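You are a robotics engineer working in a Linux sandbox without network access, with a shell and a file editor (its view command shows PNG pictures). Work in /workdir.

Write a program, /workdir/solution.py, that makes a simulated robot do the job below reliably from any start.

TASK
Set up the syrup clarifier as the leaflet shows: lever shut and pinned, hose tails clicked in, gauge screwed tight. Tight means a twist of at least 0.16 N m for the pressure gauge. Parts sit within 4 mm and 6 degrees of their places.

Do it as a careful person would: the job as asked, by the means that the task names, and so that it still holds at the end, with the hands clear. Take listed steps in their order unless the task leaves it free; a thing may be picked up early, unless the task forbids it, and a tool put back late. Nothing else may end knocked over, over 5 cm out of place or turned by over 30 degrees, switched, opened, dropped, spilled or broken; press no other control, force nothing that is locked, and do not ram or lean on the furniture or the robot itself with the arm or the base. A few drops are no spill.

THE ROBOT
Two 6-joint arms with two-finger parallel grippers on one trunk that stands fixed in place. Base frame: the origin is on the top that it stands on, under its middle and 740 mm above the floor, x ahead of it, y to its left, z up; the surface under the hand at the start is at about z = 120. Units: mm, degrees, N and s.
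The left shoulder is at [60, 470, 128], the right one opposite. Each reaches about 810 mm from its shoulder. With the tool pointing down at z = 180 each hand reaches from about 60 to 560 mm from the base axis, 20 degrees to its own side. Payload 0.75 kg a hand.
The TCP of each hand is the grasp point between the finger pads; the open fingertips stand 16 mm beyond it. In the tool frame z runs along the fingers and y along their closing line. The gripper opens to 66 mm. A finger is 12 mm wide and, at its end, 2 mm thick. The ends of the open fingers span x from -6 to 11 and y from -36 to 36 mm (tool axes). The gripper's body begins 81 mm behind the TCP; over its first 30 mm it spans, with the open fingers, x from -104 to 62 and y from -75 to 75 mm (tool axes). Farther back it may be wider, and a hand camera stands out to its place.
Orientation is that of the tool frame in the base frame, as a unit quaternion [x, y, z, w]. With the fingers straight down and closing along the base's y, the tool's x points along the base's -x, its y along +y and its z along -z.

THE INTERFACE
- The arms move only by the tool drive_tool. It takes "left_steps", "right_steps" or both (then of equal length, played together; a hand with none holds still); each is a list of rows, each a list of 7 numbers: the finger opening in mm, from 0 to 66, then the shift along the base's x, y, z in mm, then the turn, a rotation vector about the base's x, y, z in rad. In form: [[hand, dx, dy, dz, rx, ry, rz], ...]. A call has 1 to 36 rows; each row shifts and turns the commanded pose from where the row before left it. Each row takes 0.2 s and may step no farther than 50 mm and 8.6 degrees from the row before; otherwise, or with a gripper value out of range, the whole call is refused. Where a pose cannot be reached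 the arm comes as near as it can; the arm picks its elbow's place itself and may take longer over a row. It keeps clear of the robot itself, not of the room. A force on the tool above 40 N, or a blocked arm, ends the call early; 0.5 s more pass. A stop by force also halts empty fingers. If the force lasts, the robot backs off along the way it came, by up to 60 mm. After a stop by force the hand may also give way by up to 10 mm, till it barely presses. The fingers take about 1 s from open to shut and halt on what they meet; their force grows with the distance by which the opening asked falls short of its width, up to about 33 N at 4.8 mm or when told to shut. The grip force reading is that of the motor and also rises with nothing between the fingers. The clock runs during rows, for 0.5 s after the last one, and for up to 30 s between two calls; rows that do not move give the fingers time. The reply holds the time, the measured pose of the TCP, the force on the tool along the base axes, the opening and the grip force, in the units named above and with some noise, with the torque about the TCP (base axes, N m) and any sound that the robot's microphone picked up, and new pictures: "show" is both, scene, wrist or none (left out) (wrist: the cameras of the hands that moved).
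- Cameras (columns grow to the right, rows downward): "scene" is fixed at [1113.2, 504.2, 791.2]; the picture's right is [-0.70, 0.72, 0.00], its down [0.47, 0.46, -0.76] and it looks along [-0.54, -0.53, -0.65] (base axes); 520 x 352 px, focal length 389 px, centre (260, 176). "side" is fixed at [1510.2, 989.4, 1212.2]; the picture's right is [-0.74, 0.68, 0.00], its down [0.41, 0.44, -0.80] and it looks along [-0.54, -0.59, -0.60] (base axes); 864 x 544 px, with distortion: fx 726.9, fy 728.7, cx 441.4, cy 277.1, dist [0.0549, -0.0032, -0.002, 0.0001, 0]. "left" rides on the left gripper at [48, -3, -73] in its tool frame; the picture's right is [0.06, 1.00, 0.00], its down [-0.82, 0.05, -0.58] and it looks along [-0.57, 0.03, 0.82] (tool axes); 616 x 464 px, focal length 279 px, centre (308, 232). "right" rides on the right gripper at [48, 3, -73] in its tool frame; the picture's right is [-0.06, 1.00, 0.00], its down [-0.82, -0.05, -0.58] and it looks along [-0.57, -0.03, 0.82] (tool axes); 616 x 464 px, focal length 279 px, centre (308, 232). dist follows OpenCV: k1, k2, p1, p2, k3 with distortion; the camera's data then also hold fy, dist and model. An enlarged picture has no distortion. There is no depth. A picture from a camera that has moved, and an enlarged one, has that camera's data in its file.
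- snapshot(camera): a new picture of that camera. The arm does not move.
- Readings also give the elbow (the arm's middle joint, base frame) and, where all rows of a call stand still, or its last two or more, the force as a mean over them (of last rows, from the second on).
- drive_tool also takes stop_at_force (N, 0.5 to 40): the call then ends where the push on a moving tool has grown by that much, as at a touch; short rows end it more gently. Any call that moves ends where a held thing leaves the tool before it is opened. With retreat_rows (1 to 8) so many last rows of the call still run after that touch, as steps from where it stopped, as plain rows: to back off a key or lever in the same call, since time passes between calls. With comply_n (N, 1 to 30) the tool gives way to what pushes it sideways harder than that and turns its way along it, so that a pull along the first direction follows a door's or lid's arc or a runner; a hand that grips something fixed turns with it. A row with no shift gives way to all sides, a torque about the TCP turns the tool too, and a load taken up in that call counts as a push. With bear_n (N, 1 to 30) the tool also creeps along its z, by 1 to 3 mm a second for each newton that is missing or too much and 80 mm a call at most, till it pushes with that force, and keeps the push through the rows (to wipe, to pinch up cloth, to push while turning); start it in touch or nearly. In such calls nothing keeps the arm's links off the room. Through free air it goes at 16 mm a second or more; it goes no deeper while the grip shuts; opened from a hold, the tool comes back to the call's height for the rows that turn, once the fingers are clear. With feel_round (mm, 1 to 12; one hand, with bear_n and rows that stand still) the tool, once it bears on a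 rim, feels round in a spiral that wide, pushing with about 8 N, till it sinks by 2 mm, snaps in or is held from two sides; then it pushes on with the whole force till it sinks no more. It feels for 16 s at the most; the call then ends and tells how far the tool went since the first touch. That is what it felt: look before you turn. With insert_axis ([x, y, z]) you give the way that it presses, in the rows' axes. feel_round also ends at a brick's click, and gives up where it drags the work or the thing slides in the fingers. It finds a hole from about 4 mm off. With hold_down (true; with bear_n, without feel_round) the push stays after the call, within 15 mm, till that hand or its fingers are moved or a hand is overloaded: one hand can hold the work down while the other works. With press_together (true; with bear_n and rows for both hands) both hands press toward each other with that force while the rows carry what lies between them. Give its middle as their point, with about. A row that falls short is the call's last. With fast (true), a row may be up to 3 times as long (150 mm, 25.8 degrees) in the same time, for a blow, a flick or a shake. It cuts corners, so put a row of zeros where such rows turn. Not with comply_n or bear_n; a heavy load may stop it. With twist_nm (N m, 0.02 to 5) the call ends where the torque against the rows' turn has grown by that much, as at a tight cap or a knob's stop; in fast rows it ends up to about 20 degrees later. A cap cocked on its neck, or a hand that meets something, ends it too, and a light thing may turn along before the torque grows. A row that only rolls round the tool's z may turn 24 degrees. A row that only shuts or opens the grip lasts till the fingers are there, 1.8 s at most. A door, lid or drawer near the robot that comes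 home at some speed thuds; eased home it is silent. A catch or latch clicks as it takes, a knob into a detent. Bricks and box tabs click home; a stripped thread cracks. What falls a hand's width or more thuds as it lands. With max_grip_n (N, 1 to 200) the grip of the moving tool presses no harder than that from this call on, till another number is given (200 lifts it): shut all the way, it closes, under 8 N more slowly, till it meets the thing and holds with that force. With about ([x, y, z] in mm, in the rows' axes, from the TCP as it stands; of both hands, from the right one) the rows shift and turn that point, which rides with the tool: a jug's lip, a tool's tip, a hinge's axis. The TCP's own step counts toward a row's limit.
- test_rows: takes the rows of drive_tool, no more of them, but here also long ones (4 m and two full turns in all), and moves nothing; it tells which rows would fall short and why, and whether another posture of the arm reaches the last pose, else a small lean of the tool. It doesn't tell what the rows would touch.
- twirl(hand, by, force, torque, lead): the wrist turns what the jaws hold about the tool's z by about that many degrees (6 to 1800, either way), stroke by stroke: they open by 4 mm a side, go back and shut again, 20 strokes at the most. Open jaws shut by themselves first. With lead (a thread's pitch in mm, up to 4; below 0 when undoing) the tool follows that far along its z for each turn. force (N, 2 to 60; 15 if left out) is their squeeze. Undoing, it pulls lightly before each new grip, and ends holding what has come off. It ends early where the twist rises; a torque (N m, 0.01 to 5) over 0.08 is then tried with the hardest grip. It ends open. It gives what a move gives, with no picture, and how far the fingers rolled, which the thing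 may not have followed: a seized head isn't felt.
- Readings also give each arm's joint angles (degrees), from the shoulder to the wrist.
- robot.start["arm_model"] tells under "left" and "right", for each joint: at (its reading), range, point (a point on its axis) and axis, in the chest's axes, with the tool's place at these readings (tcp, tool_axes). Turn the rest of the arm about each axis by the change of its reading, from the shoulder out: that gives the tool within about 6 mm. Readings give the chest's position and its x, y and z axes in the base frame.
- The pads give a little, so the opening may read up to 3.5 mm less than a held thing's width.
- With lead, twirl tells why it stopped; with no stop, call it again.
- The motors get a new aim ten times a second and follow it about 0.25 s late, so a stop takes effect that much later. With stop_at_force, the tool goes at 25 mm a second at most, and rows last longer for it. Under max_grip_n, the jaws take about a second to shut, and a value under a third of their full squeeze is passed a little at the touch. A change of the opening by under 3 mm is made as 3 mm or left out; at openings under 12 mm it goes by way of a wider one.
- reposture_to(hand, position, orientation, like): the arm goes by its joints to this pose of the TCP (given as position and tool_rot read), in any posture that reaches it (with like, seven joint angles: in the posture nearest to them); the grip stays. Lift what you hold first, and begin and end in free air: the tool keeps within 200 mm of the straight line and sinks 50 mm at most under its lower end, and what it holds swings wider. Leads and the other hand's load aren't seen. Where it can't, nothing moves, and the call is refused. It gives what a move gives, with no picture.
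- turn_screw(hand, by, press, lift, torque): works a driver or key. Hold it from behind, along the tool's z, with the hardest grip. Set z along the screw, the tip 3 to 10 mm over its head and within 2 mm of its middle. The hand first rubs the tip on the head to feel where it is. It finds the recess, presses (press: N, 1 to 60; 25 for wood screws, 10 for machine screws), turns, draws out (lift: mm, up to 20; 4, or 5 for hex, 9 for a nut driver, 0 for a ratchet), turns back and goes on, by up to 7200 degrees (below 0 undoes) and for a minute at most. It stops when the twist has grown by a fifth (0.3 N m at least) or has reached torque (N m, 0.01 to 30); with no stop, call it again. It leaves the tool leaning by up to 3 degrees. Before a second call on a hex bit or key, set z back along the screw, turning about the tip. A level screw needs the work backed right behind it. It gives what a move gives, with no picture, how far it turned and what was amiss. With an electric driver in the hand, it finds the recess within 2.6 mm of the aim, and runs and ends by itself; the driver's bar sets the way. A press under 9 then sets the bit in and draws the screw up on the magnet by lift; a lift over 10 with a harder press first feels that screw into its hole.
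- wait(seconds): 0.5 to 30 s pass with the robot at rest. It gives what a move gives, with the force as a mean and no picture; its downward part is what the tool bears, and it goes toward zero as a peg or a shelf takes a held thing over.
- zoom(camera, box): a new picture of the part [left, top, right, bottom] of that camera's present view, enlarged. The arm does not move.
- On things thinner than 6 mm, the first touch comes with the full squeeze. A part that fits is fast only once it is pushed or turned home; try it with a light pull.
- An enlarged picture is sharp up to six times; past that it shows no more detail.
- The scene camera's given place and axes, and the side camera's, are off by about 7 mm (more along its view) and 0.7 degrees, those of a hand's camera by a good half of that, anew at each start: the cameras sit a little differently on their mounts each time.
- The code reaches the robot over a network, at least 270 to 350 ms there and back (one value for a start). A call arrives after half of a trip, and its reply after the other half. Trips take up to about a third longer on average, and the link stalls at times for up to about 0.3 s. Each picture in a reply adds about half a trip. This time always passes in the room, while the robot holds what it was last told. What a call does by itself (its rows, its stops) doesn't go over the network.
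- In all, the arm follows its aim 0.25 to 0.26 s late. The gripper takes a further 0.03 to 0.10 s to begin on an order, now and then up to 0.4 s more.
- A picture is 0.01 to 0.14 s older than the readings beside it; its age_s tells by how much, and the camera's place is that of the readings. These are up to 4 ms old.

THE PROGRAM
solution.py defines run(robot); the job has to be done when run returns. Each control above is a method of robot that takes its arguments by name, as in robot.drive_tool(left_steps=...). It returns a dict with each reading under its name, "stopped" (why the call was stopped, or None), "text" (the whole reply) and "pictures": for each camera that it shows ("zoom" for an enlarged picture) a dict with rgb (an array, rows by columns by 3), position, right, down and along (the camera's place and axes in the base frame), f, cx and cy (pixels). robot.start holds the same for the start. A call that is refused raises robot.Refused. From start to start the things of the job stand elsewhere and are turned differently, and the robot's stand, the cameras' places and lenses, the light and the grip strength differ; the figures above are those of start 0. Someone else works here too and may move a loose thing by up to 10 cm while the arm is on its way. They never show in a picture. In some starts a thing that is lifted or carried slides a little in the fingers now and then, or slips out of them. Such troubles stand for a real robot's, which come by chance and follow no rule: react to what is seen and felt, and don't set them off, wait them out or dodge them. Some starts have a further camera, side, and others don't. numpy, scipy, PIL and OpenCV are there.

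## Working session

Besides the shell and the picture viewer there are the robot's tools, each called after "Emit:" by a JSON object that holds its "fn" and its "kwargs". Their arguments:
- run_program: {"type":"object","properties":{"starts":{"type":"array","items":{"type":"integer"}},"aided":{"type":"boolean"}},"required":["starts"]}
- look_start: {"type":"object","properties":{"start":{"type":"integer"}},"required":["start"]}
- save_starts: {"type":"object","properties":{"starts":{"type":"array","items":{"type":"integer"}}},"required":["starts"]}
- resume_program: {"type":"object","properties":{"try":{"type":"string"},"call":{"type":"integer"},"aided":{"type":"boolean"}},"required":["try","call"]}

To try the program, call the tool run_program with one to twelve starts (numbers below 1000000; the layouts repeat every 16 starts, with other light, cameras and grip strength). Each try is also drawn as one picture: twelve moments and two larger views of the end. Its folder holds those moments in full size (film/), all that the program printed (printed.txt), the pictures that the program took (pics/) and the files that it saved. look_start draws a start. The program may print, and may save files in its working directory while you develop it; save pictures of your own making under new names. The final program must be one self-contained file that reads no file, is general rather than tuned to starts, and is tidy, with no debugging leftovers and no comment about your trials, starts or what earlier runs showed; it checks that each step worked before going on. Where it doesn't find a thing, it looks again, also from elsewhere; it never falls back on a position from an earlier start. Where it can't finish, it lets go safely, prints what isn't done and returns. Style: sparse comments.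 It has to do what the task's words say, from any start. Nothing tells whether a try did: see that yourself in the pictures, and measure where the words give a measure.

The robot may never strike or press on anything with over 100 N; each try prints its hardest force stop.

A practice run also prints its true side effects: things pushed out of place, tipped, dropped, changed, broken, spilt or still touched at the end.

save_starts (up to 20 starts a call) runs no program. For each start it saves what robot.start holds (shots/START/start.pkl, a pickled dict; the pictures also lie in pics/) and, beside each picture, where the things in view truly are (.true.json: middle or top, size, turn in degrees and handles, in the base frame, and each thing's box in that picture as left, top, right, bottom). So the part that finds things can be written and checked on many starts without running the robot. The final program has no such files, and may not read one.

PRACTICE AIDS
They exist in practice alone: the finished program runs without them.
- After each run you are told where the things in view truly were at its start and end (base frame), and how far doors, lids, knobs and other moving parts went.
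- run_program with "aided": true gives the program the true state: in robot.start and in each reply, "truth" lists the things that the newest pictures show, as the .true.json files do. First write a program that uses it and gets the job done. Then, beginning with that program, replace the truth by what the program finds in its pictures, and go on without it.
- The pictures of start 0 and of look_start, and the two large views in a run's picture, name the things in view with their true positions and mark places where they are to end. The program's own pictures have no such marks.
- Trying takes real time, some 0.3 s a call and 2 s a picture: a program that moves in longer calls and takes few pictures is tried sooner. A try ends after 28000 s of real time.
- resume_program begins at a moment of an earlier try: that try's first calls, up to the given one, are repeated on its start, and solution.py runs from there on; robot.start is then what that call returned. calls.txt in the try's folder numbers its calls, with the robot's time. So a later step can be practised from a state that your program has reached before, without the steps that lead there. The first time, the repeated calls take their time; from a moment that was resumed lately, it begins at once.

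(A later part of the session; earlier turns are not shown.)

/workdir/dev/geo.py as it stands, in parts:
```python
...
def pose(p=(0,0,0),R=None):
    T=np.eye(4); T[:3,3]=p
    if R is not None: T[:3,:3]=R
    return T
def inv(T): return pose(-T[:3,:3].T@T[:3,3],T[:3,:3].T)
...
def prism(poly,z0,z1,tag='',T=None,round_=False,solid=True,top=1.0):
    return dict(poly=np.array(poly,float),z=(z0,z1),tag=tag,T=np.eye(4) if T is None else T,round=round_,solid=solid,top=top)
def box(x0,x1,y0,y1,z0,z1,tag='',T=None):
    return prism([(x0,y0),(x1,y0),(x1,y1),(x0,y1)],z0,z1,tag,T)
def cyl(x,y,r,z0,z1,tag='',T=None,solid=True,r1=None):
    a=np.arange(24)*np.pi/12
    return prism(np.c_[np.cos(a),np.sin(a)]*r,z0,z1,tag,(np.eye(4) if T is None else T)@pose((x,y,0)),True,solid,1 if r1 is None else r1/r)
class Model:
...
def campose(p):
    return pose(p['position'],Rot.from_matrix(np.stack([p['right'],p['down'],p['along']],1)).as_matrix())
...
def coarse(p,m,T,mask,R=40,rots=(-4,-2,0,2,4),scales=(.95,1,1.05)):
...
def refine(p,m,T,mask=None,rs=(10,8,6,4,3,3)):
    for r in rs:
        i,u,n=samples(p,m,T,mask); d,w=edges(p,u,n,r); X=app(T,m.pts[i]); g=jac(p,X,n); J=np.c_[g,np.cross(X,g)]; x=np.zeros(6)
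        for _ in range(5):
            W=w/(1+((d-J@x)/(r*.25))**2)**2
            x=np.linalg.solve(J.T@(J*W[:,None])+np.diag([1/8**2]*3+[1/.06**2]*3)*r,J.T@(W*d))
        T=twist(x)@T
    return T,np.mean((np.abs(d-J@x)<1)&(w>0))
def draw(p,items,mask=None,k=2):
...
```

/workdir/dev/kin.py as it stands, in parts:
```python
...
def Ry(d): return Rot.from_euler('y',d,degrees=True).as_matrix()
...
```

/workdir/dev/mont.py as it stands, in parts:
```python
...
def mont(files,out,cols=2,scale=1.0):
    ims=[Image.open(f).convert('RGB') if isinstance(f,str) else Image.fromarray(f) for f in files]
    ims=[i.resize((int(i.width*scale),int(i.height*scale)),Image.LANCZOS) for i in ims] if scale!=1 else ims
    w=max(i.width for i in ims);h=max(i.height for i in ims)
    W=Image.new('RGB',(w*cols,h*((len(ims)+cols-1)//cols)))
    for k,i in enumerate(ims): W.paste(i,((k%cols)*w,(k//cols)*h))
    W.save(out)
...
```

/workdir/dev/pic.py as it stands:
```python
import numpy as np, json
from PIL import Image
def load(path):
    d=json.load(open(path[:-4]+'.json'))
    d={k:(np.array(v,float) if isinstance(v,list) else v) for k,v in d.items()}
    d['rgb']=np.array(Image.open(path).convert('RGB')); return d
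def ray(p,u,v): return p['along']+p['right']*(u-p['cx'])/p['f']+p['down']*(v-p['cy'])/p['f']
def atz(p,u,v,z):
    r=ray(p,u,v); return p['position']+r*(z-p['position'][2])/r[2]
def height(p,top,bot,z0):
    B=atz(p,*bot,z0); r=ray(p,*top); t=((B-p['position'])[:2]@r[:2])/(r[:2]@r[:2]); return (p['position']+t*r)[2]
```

```bash
cd /workdir; cat > dev/t8.py <<'EOF'
import pickle,numpy as np
from geo import *; from kin import *; from mont import mont
np.set_printoptions(suppress=True,linewidth=200,precision=2)
log,pics=pickle.load(open('runs/010_start0/log.pkl','rb'))
q0=log[0][0]
for q,r,F,M,t in log: print(f'{q[0]-q0[0]:5.2f}',r-q0,F,t)
mont([p[0]['rgb'] for p in pics],'pics/m.png',3,1.2)
EOF
python3 dev/t8.py
```

```text
 0.00 [-0.41  1.09 -1.43  1.45  2.07 -1.14] [-6.0, -6.2, -3.3] 13.1
 0.25 [-0.09  1.51 -1.71  1.4   2.81 -0.97] [-4.6, -4.9, -2.4] 14.4
 0.50 [ 0.02  1.56 -1.52  1.69  2.51 -0.54] [-0.9, -0.8, 1.4] 15.6
 0.75 [ 0.31  2.08 -1.25  1.88  3.16 -0.39] [-5.0, -5.7, -2.7] 16.9
 1.00 [ 0.39  2.03 -0.58  2.47  2.88 -0.06] [-3.1, -3.3, -0.8] 18.1
 1.25 [ 0.73  2.18 -0.06  2.53  2.89 -0.18] [2.6, 2.5, 2.8] 19.3
 1.50 [1.06 2.48 0.04 2.71 3.36 0.17] [-3.9, -4.4, -2.6] 20.5
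 1.75 [1.29 2.78 0.25 2.99 3.63 0.58] [1.9, 3.5, 2.6] 21.8
 2.00 [1.46 2.83 0.18 3.38 3.96 0.69] [-1.1, -0.1, -0.1] 23.0
 1.75 [ 1.53  3.09 -0.4   3.3   4.63  0.78] [-5.8, -5.6, -2.7] 24.2
 1.50 [ 1.5   3.01 -0.91  3.04  4.43  0.43] [-6.4, -7.0, -3.1] 25.4
 1.25 [ 1.19  3.1  -1.11  2.83  4.08  0.11] [-0.2, 0.5, -0.2] 26.6
 1.00 [ 0.92  3.06 -1.    2.56  3.51 -0.18] [0.6, 2.9, 0.6] 27.8
 0.75 [ 0.63  3.03 -1.58  2.49  3.73 -0.76] [-2.7, -3.2, -2.6] 29.0
 0.50 [ 0.35  2.95 -1.66  2.06  3.22 -0.86] [-0.7, 1.3, -0.7] 30.3
 0.25 [ 0.14  2.89 -2.16  2.02  3.07 -1.34] [-2.1, -1.7, -3.1] 31.5
 0.00 [-0.16  2.94 -2.5   1.62  2.94 -1.39] [4.3, 4.6, 1.5] 32.7
-0.25 [-0.38  2.24 -2.07  1.49  1.84 -1.58] [5.7, 4.9, 1.2] 33.9
-0.50 [-0.57  2.2  -2.08  1.15  1.99 -1.77] [3.3, 3.8, -0.5] 35.2
-0.75 [-0.84  2.1  -2.51  0.9   1.95 -2.04] [1.3, 1.6, -2.3] 36.4
-1.00 [-1.22  2.02 -3.3   0.9   1.84 -2.75] [1.1, 1.8, -1.9] 37.6
-1.25 [-1.27  1.92 -3.61  0.39  1.86 -2.63] [1.1, 1.8, -1.8] 38.9
-1.50 [-1.73  1.81 -4.24  0.41  1.75 -3.4 ] [0.5, 1.2, -3.1] 40.1
-1.75 [-1.79  1.25 -4.24 -0.15  1.06 -3.01] [0.3, -0.6, -2.1] 41.4
-2.00 [-2.12  1.26 -4.92  0.01  1.26 -3.65] [3.5, 4.5, 0.7] 42.6
-1.75 [-2.1   1.06 -4.61 -0.05  0.75 -3.44] [3.4, 4.1, 0.4] 43.8
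-1.50 [-1.88  0.9  -3.79 -0.11  0.93 -3.06] [-1.4, -1.4, -1.0] 45.1
-1.25 [-1.7   0.95 -3.66  0.03  1.09 -2.47] [5.3, 5.5, 3.9] 46.3
-1.00 [-1.41  0.94 -3.99  0.33  2.12 -2.51] [-6.0, -5.7, -3.9] 47.6
-0.75 [-1.2   1.06 -4.15  0.82  2.02 -2.17] [1.6, 1.9, 2.0] 48.8
-0.50 [-0.9   1.03 -3.26  0.94  2.04 -2.18] [-0.7, -1.6, 0.4] 50.1
-0.25 [-0.61  1.12 -2.86  0.97  2.24 -1.53] [2.0, 1.0, 1.8] 51.3
 0.00 [-0.46  1.05 -2.25  1.33  2.15 -1.27] [-1.9, -1.6, -0.3] 52.5
 0.00 [-0.46  1.23 -2.38  1.51  2.45 -1.54] [-3.7, -5.2, -1.7] 53.8
 0.00 [-0.46  1.25 -2.42  1.51  2.46 -1.53] [-4.4, -4.9, -1.9] 55.0
 3.00 [2.74 3.78 1.25 4.07 4.41 1.9 ] [0.7, 0.3, 2.2] 56.3
 0.00 [-0.27  3.89 -3.45  1.78  3.24 -1.57] [0.6, 0.9, -2.1] 57.5
-3.00 [-3.27  0.51 -6.17 -1.41  0.09 -4.33] [3.2, 3.9, 0.6] 58.6
 0.00 [-0.07  1.13 -2.41  1.06  2.38 -1.41] [1.6, 1.3, 2.4] 60.0
 0.00 [-0.12  1.18 -2.2   1.2   2.34 -1.4 ] [-0.2, -1.4, 0.3] 61.8
 0.00 [-0.14  1.14 -2.06  1.24  2.23 -1.5 ] [-0.7, -0.7, 0.5] 63.6
 0.00 [-0.13  1.19 -2.09  1.23  2.21 -1.48] [-1.6, -0.8, -1.0] 65.5
```

View /workdir/pics/m.png

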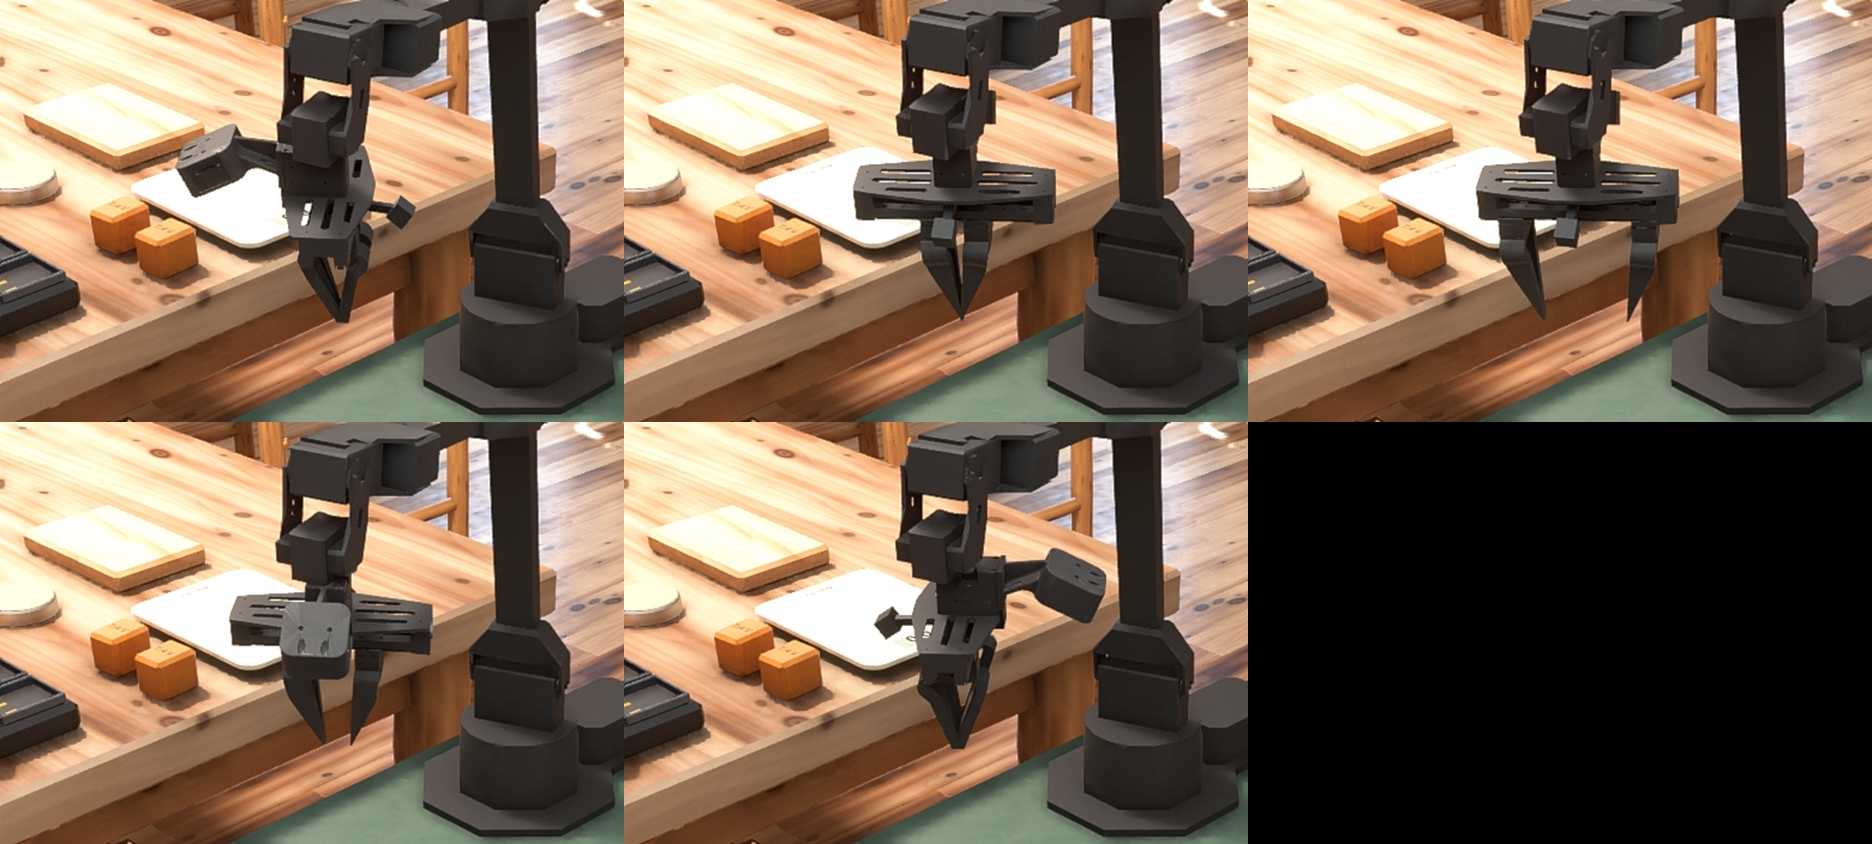

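```bash
cd /workdir; cat > dev/t8.py <<'EOF'
import pickle,numpy as np
from geo import *; from kin import *; from mont import mont
np.set_printoptions(suppress=True,linewidth=200,precision=2)
log,pics=pickle.load(open('runs/010_start0/log.pkl','rb'))
def frustum(a,b,z0,z1):
    r=lambda x0,x1,y0,y1:np.array([(x0,y0),(x1,y0),(x1,y1),(x0,y1)],float)
    return prism(r(*a),z0,z1,top=r(*b))
def hand(w):
    P=[prism([(-20,-75),(20,-75),(33,-20),(33,20),(20,75),(-20,75),(-33,20),(-33,-20)],-108,-81),box(-30,20,-16,16,-150,-108),cyl(0,0,36,-225,-150),
       box(-21,21,-21,21,-12,12,T=pose((-88,0,-122),Ry(30))),box(-75,-30,-12,12,-150,-130),box(-7,7,-7,7,-7,7,T=pose((54,3,-81),Ry(-35)))]
    for s in (1,-1):
        f=lambda x0,x1,a,b:(x0,x1,*sorted((s*(w/2+a),s*(w/2+b))))
        P+=[frustum(f(-28,24,7,27),f(-1.5,8.5,0,2),-52,16),box(*f(-28,24,7,27),-81,-52)]
    return P
out=[]
for p,(pp,R),w,q in pics:
    m=Model(hand(w),step=3); T=inv(campose(p))@pose(pp,R)
    T=coarse(p,m,T,None,R=30,scales=(1,)); T,qq=refine(p,m,T,None,rs=(6,4,3))
    p['rgb']=(255*(p['rgb']/255.)**.6).astype(np.uint8)
    out.append(draw(p,[(m,T)],k=2)[:600,250:850])
mont(out,'pics/m.png',3,1)
EOF
python3 dev/t8.py
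```

```text
(no output)
```

View /workdir/pics/m.png

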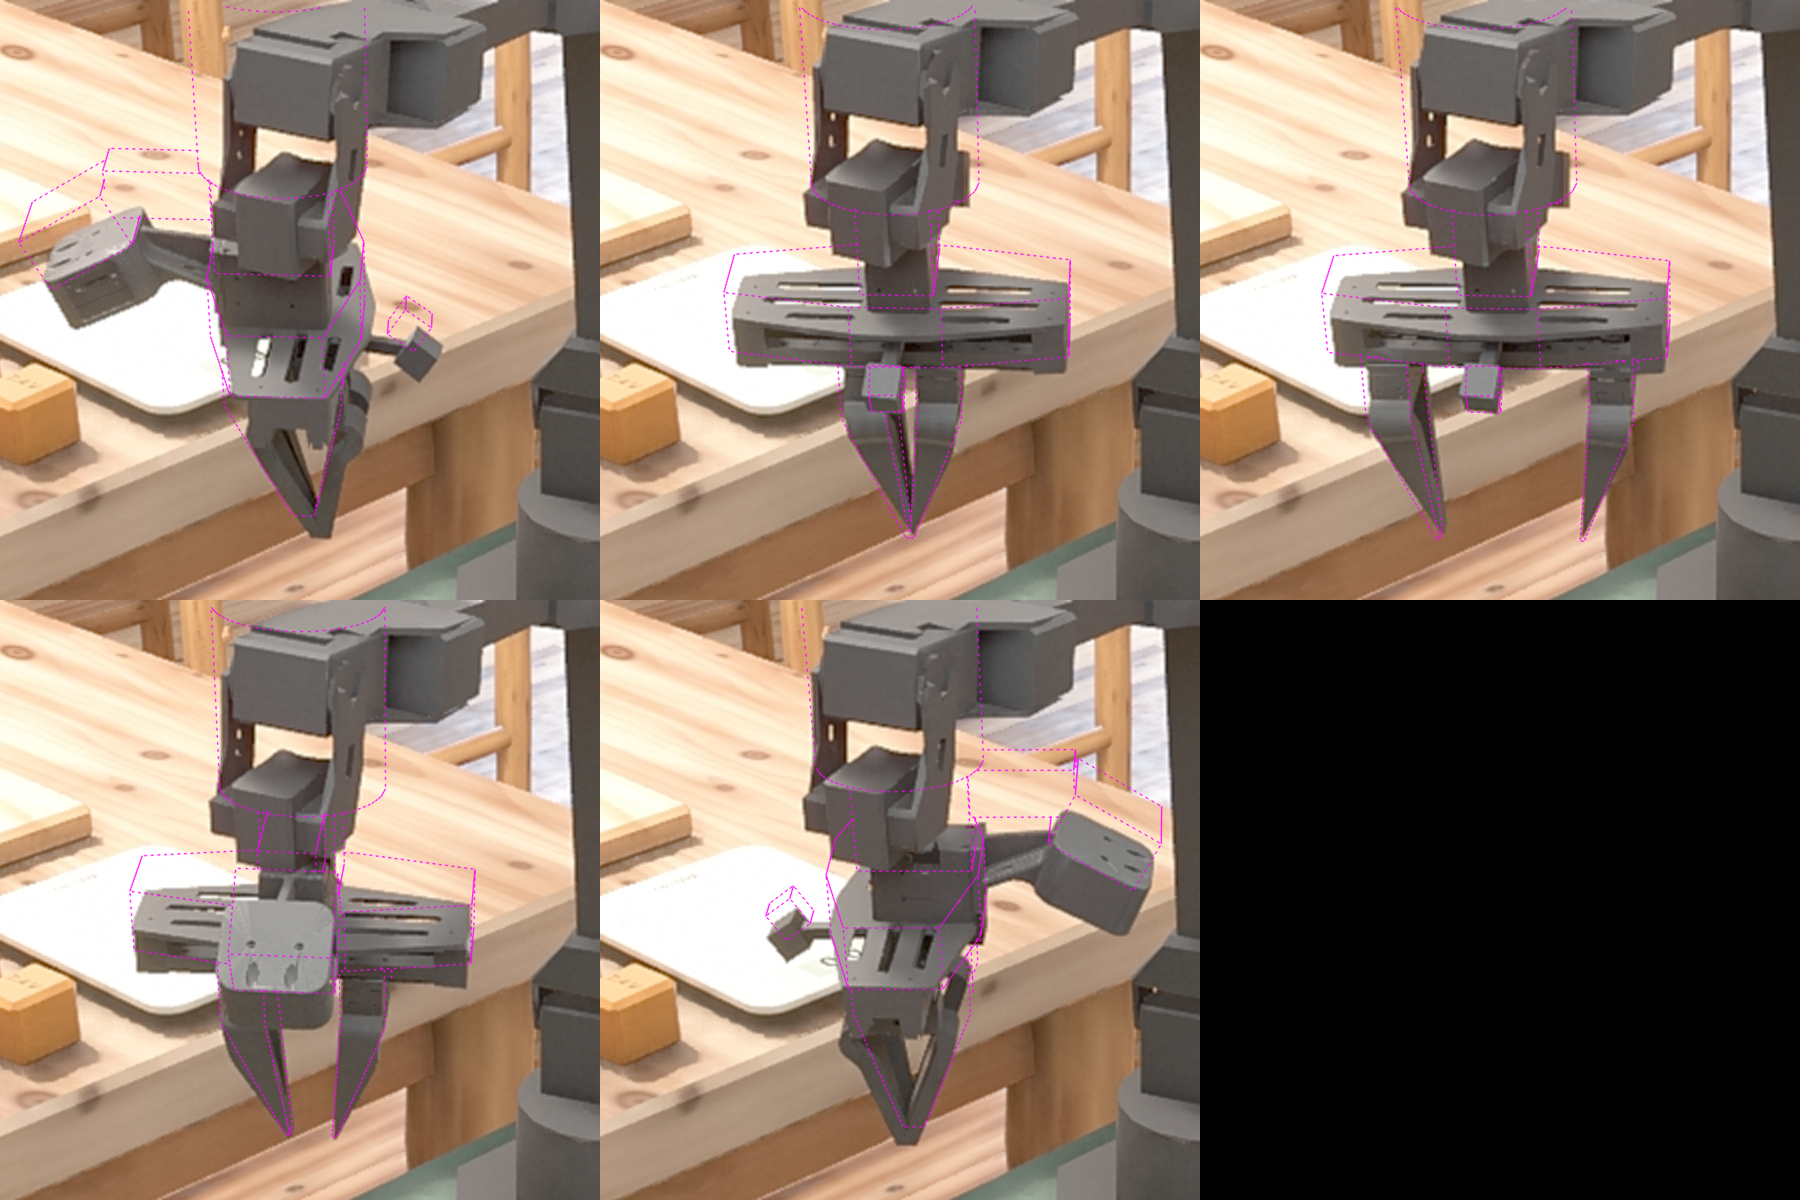

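```bash
cd /workdir
cat dev/t5.py dev/t6.py | head -60; cat > dev/t9.py <<'EOF'
import glob,cv2
from pic import *; from mont import mont
fs=sorted(glob.glob('runs/00[2347]*/pics/0*_left.png')+glob.glob('runs/00[2347]*/pics/0*_zoom.png'))
out=[]
for f in fs:
    p=load(f); c=atz(p,p['cx']*0+p['rgb'].shape[1]/2,p['rgb'].shape[0]/2,30)
    if 90<c[1]<450 and c[0]>400:
        im=cv2.resize(p['rgb'],(308,232),interpolation=cv2.INTER_AREA); cv2.putText(im,f[5:8]+f[-13:-4],(3,14),0,.5,(255,0,255),1); out.append(im)
print(len(out)); mont(out,'pics/m.png',6)
EOF
python3 dev/t9.py
```

```text
from geo import *; from pic import *; from mont import mont
import pickle
from scipy.optimize import least_squares
np.set_printoptions(suppress=True,linewidth=200,precision=2)
log=[e for e in pickle.load(open('runs/008_start0/log.pkl','rb')) if e['tag']=='finger']
out=pickle.load(open('dev/cal.pkl','rb'))
X={'left':[-0.55,5.14,7.28,-0.53,-0.21,-0.07],'right':[-1.44,-1.31,2.31,-0.23,0.06,0.13]}
MT={}
for h in X:
    Ms=np.array([o[5] for o in out if o[0]==h]).mean(0); Ms[:3,:3]=Rot.from_matrix(Ms[:3,:3]).as_matrix(); print(h,Ms.round(4),untwist(Ms))
    MT[h]=Ms@twist(np.array(X[h])/[1,1,1,57.3,57.3,57.3])
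# corner pixels (left finger a,b ; right finger a,b) at openings 66 and 22
obs={'left':{66:[(204.5,147),(209,175),(417,159.5),(409,187)],22:[(891.5-616,151),(892.5-616,179),(964-616,155),(960-616,183)]},
 'right':{66:[(213,647.5-464),(218.5,672-464),(411.5,636-464),(407,662-464)],22:[(893.5-616,643.5-464),(896.5-616,669-464),(960.5-616,639.5-464),(959.5-616,665-464)]}}
for h in X:
    for k in range(4):
        s=-1 if k<2 else 1
        def res(x):
            return np.concatenate([project(log[0]['pic'],app(inv(MT[h]),x+[0,s*w/2,0]))+.5-obs[h][w][k] for w in (66,22)])
        r=least_squares(res,np.array([0,0,16.])); print(h,k,r.x,r.fun)
print([e['r'][e['h']+'_width'] for e in log])
mont([cv2.resize((255*(log[i]['pic']['rgb'][120:330,130:490]/255.)**.5).astype(np.uint8),None,fx=2.2,fy=2.2) for i in (0,1,5,6)],'pics/m.png',2)
exec(open('dev/t5.py').read().split('# corner')[0].replace('print(h,Ms.round(4),untwist(Ms))',''))
def rect(x0,x1,y0,y1): return np.array([(x0,y0),(x1,y0),(x1,y1),(x0,y1)],float)
def fing(d,w):
    P=[]
    for s in (1,-1):
        a=rect(d['bx0'],d['bx1'],*sorted([s*(w/2+d['by0']),s*(w/2+d['by1'])])); b=rect(d['ax0'],d['ax1'],*sorted([s*(w/2+d['ay0']),s*(w/2+d['ay1'])]))
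        P.append(prism(a,-25,16,top=b))
    return P
d=dict(ax0=-.9,ax1=8.3,ay0=0,ay1=1.5,bx0=-9,bx1=17,by0=3,by1=15); K=list(d); MT0=dict(MT)
for r in (30,20,15,10,6,4,3,2,2):
    Js=[];ds=[];ws=[]
    for e in log:
        w=e['r'][e['h']+'_width']; p=e['pic']; T=inv(MT[e['h']])
        if w<20: continue
        m=Model(fing(d,w),1); D=np.array([(Model(fing({**d,k:d[k]+.01},w),1,like=m).pts-m.pts)/.01 for k in K])
        i,u,n=samples(p,m,T); ok=(m.pts[i,2]>-24.5)&((np.abs(m.n1[i,1])>.5)&(m.n1[i,1]*m.pts[i,1]>0)|(np.abs(m.n2[i,1])>.5)&(m.n2[i,1]*m.pts[i,1]>0)|(m.pts[i,0]<4)|(m.pts[i,2]>15.9)); i,u,n=i[ok],u[ok],n[ok]
        dd,ww=edges(p,u,n,r); X_=app(T,m.pts[i]); g=jac(p,X_,n); J=np.zeros((len(i),14)); J[:,:8]=np.einsum('kij,ij->ik',D[:,i],g@T[:3,:3]); o=8+3*(e['h']=='right'); J[:,o:o+3]=g
        Js.append(J);ds.append(dd);ws.append(ww)
    J=np.concatenate(Js);dd=np.concatenate(ds);w=np.concatenate(ws);x=np.zeros(14)
    for _ in range(6):
        W=w/(1+((dd-J@x)/(r*.4))**2)**2; x=np.linalg.solve(J.T@(J*W[:,None])+np.diag([.1]*8+[3000 if r>5 else 30]*6),J.T@(W*dd))
    for k,v in zip(K,x): d[k]+=v
    MT['left']=MT['left']@pose(-x[8:11]); MT['right']=MT['right']@pose(-x[11:])
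print({k:round(v,2) for k,v in d.items()},np.mean(np.abs(dd-J@x)<.7),[MT[h][:3,3]-MT0[h][:3,3] for h in MT])
o=[draw(log[i]['pic'],[(Model(fing(d,log[i]['r'][log[i]['h']+'_width']),1),inv(MT[log[i]['h']]))],k=1.2) for i in (0,7)]
from t3 import *; from ba import bundle
m=Model(tray(TRAY)); V=[]
W=pose((569.5,340.7,0),Rz(75)); 
def tray2(d):
    globals().update(d)
    P=[box(bx0,bx1,-by,by,0,bz),box(-kx,kx,-ky,ky,bz,kz),cyl(0,hy,hr,bz,kz,solid=False)]
    for y,tag in ((ry,'red'),(ly,'blue')):
        P+=[cyl(0,y,cr,kz,cz,tag),cyl(0,y,nr,cz,nz,r1=nr1),cyl(0,y,nr1,nz,tz,r1=nr2)]
    G=pose((0,gy,gz),Rx(90))
    return P+[cyl(0,0,gr,gt0,gt1,'black',G)]
d=dict(TRAY); m=Model(tray2(d))
for f,zs in (('023_left',(25,26)),('030_left',(32,33,34))):
    p=load(D+f+'.png'); mask=maskfor(p,'left')
12
```

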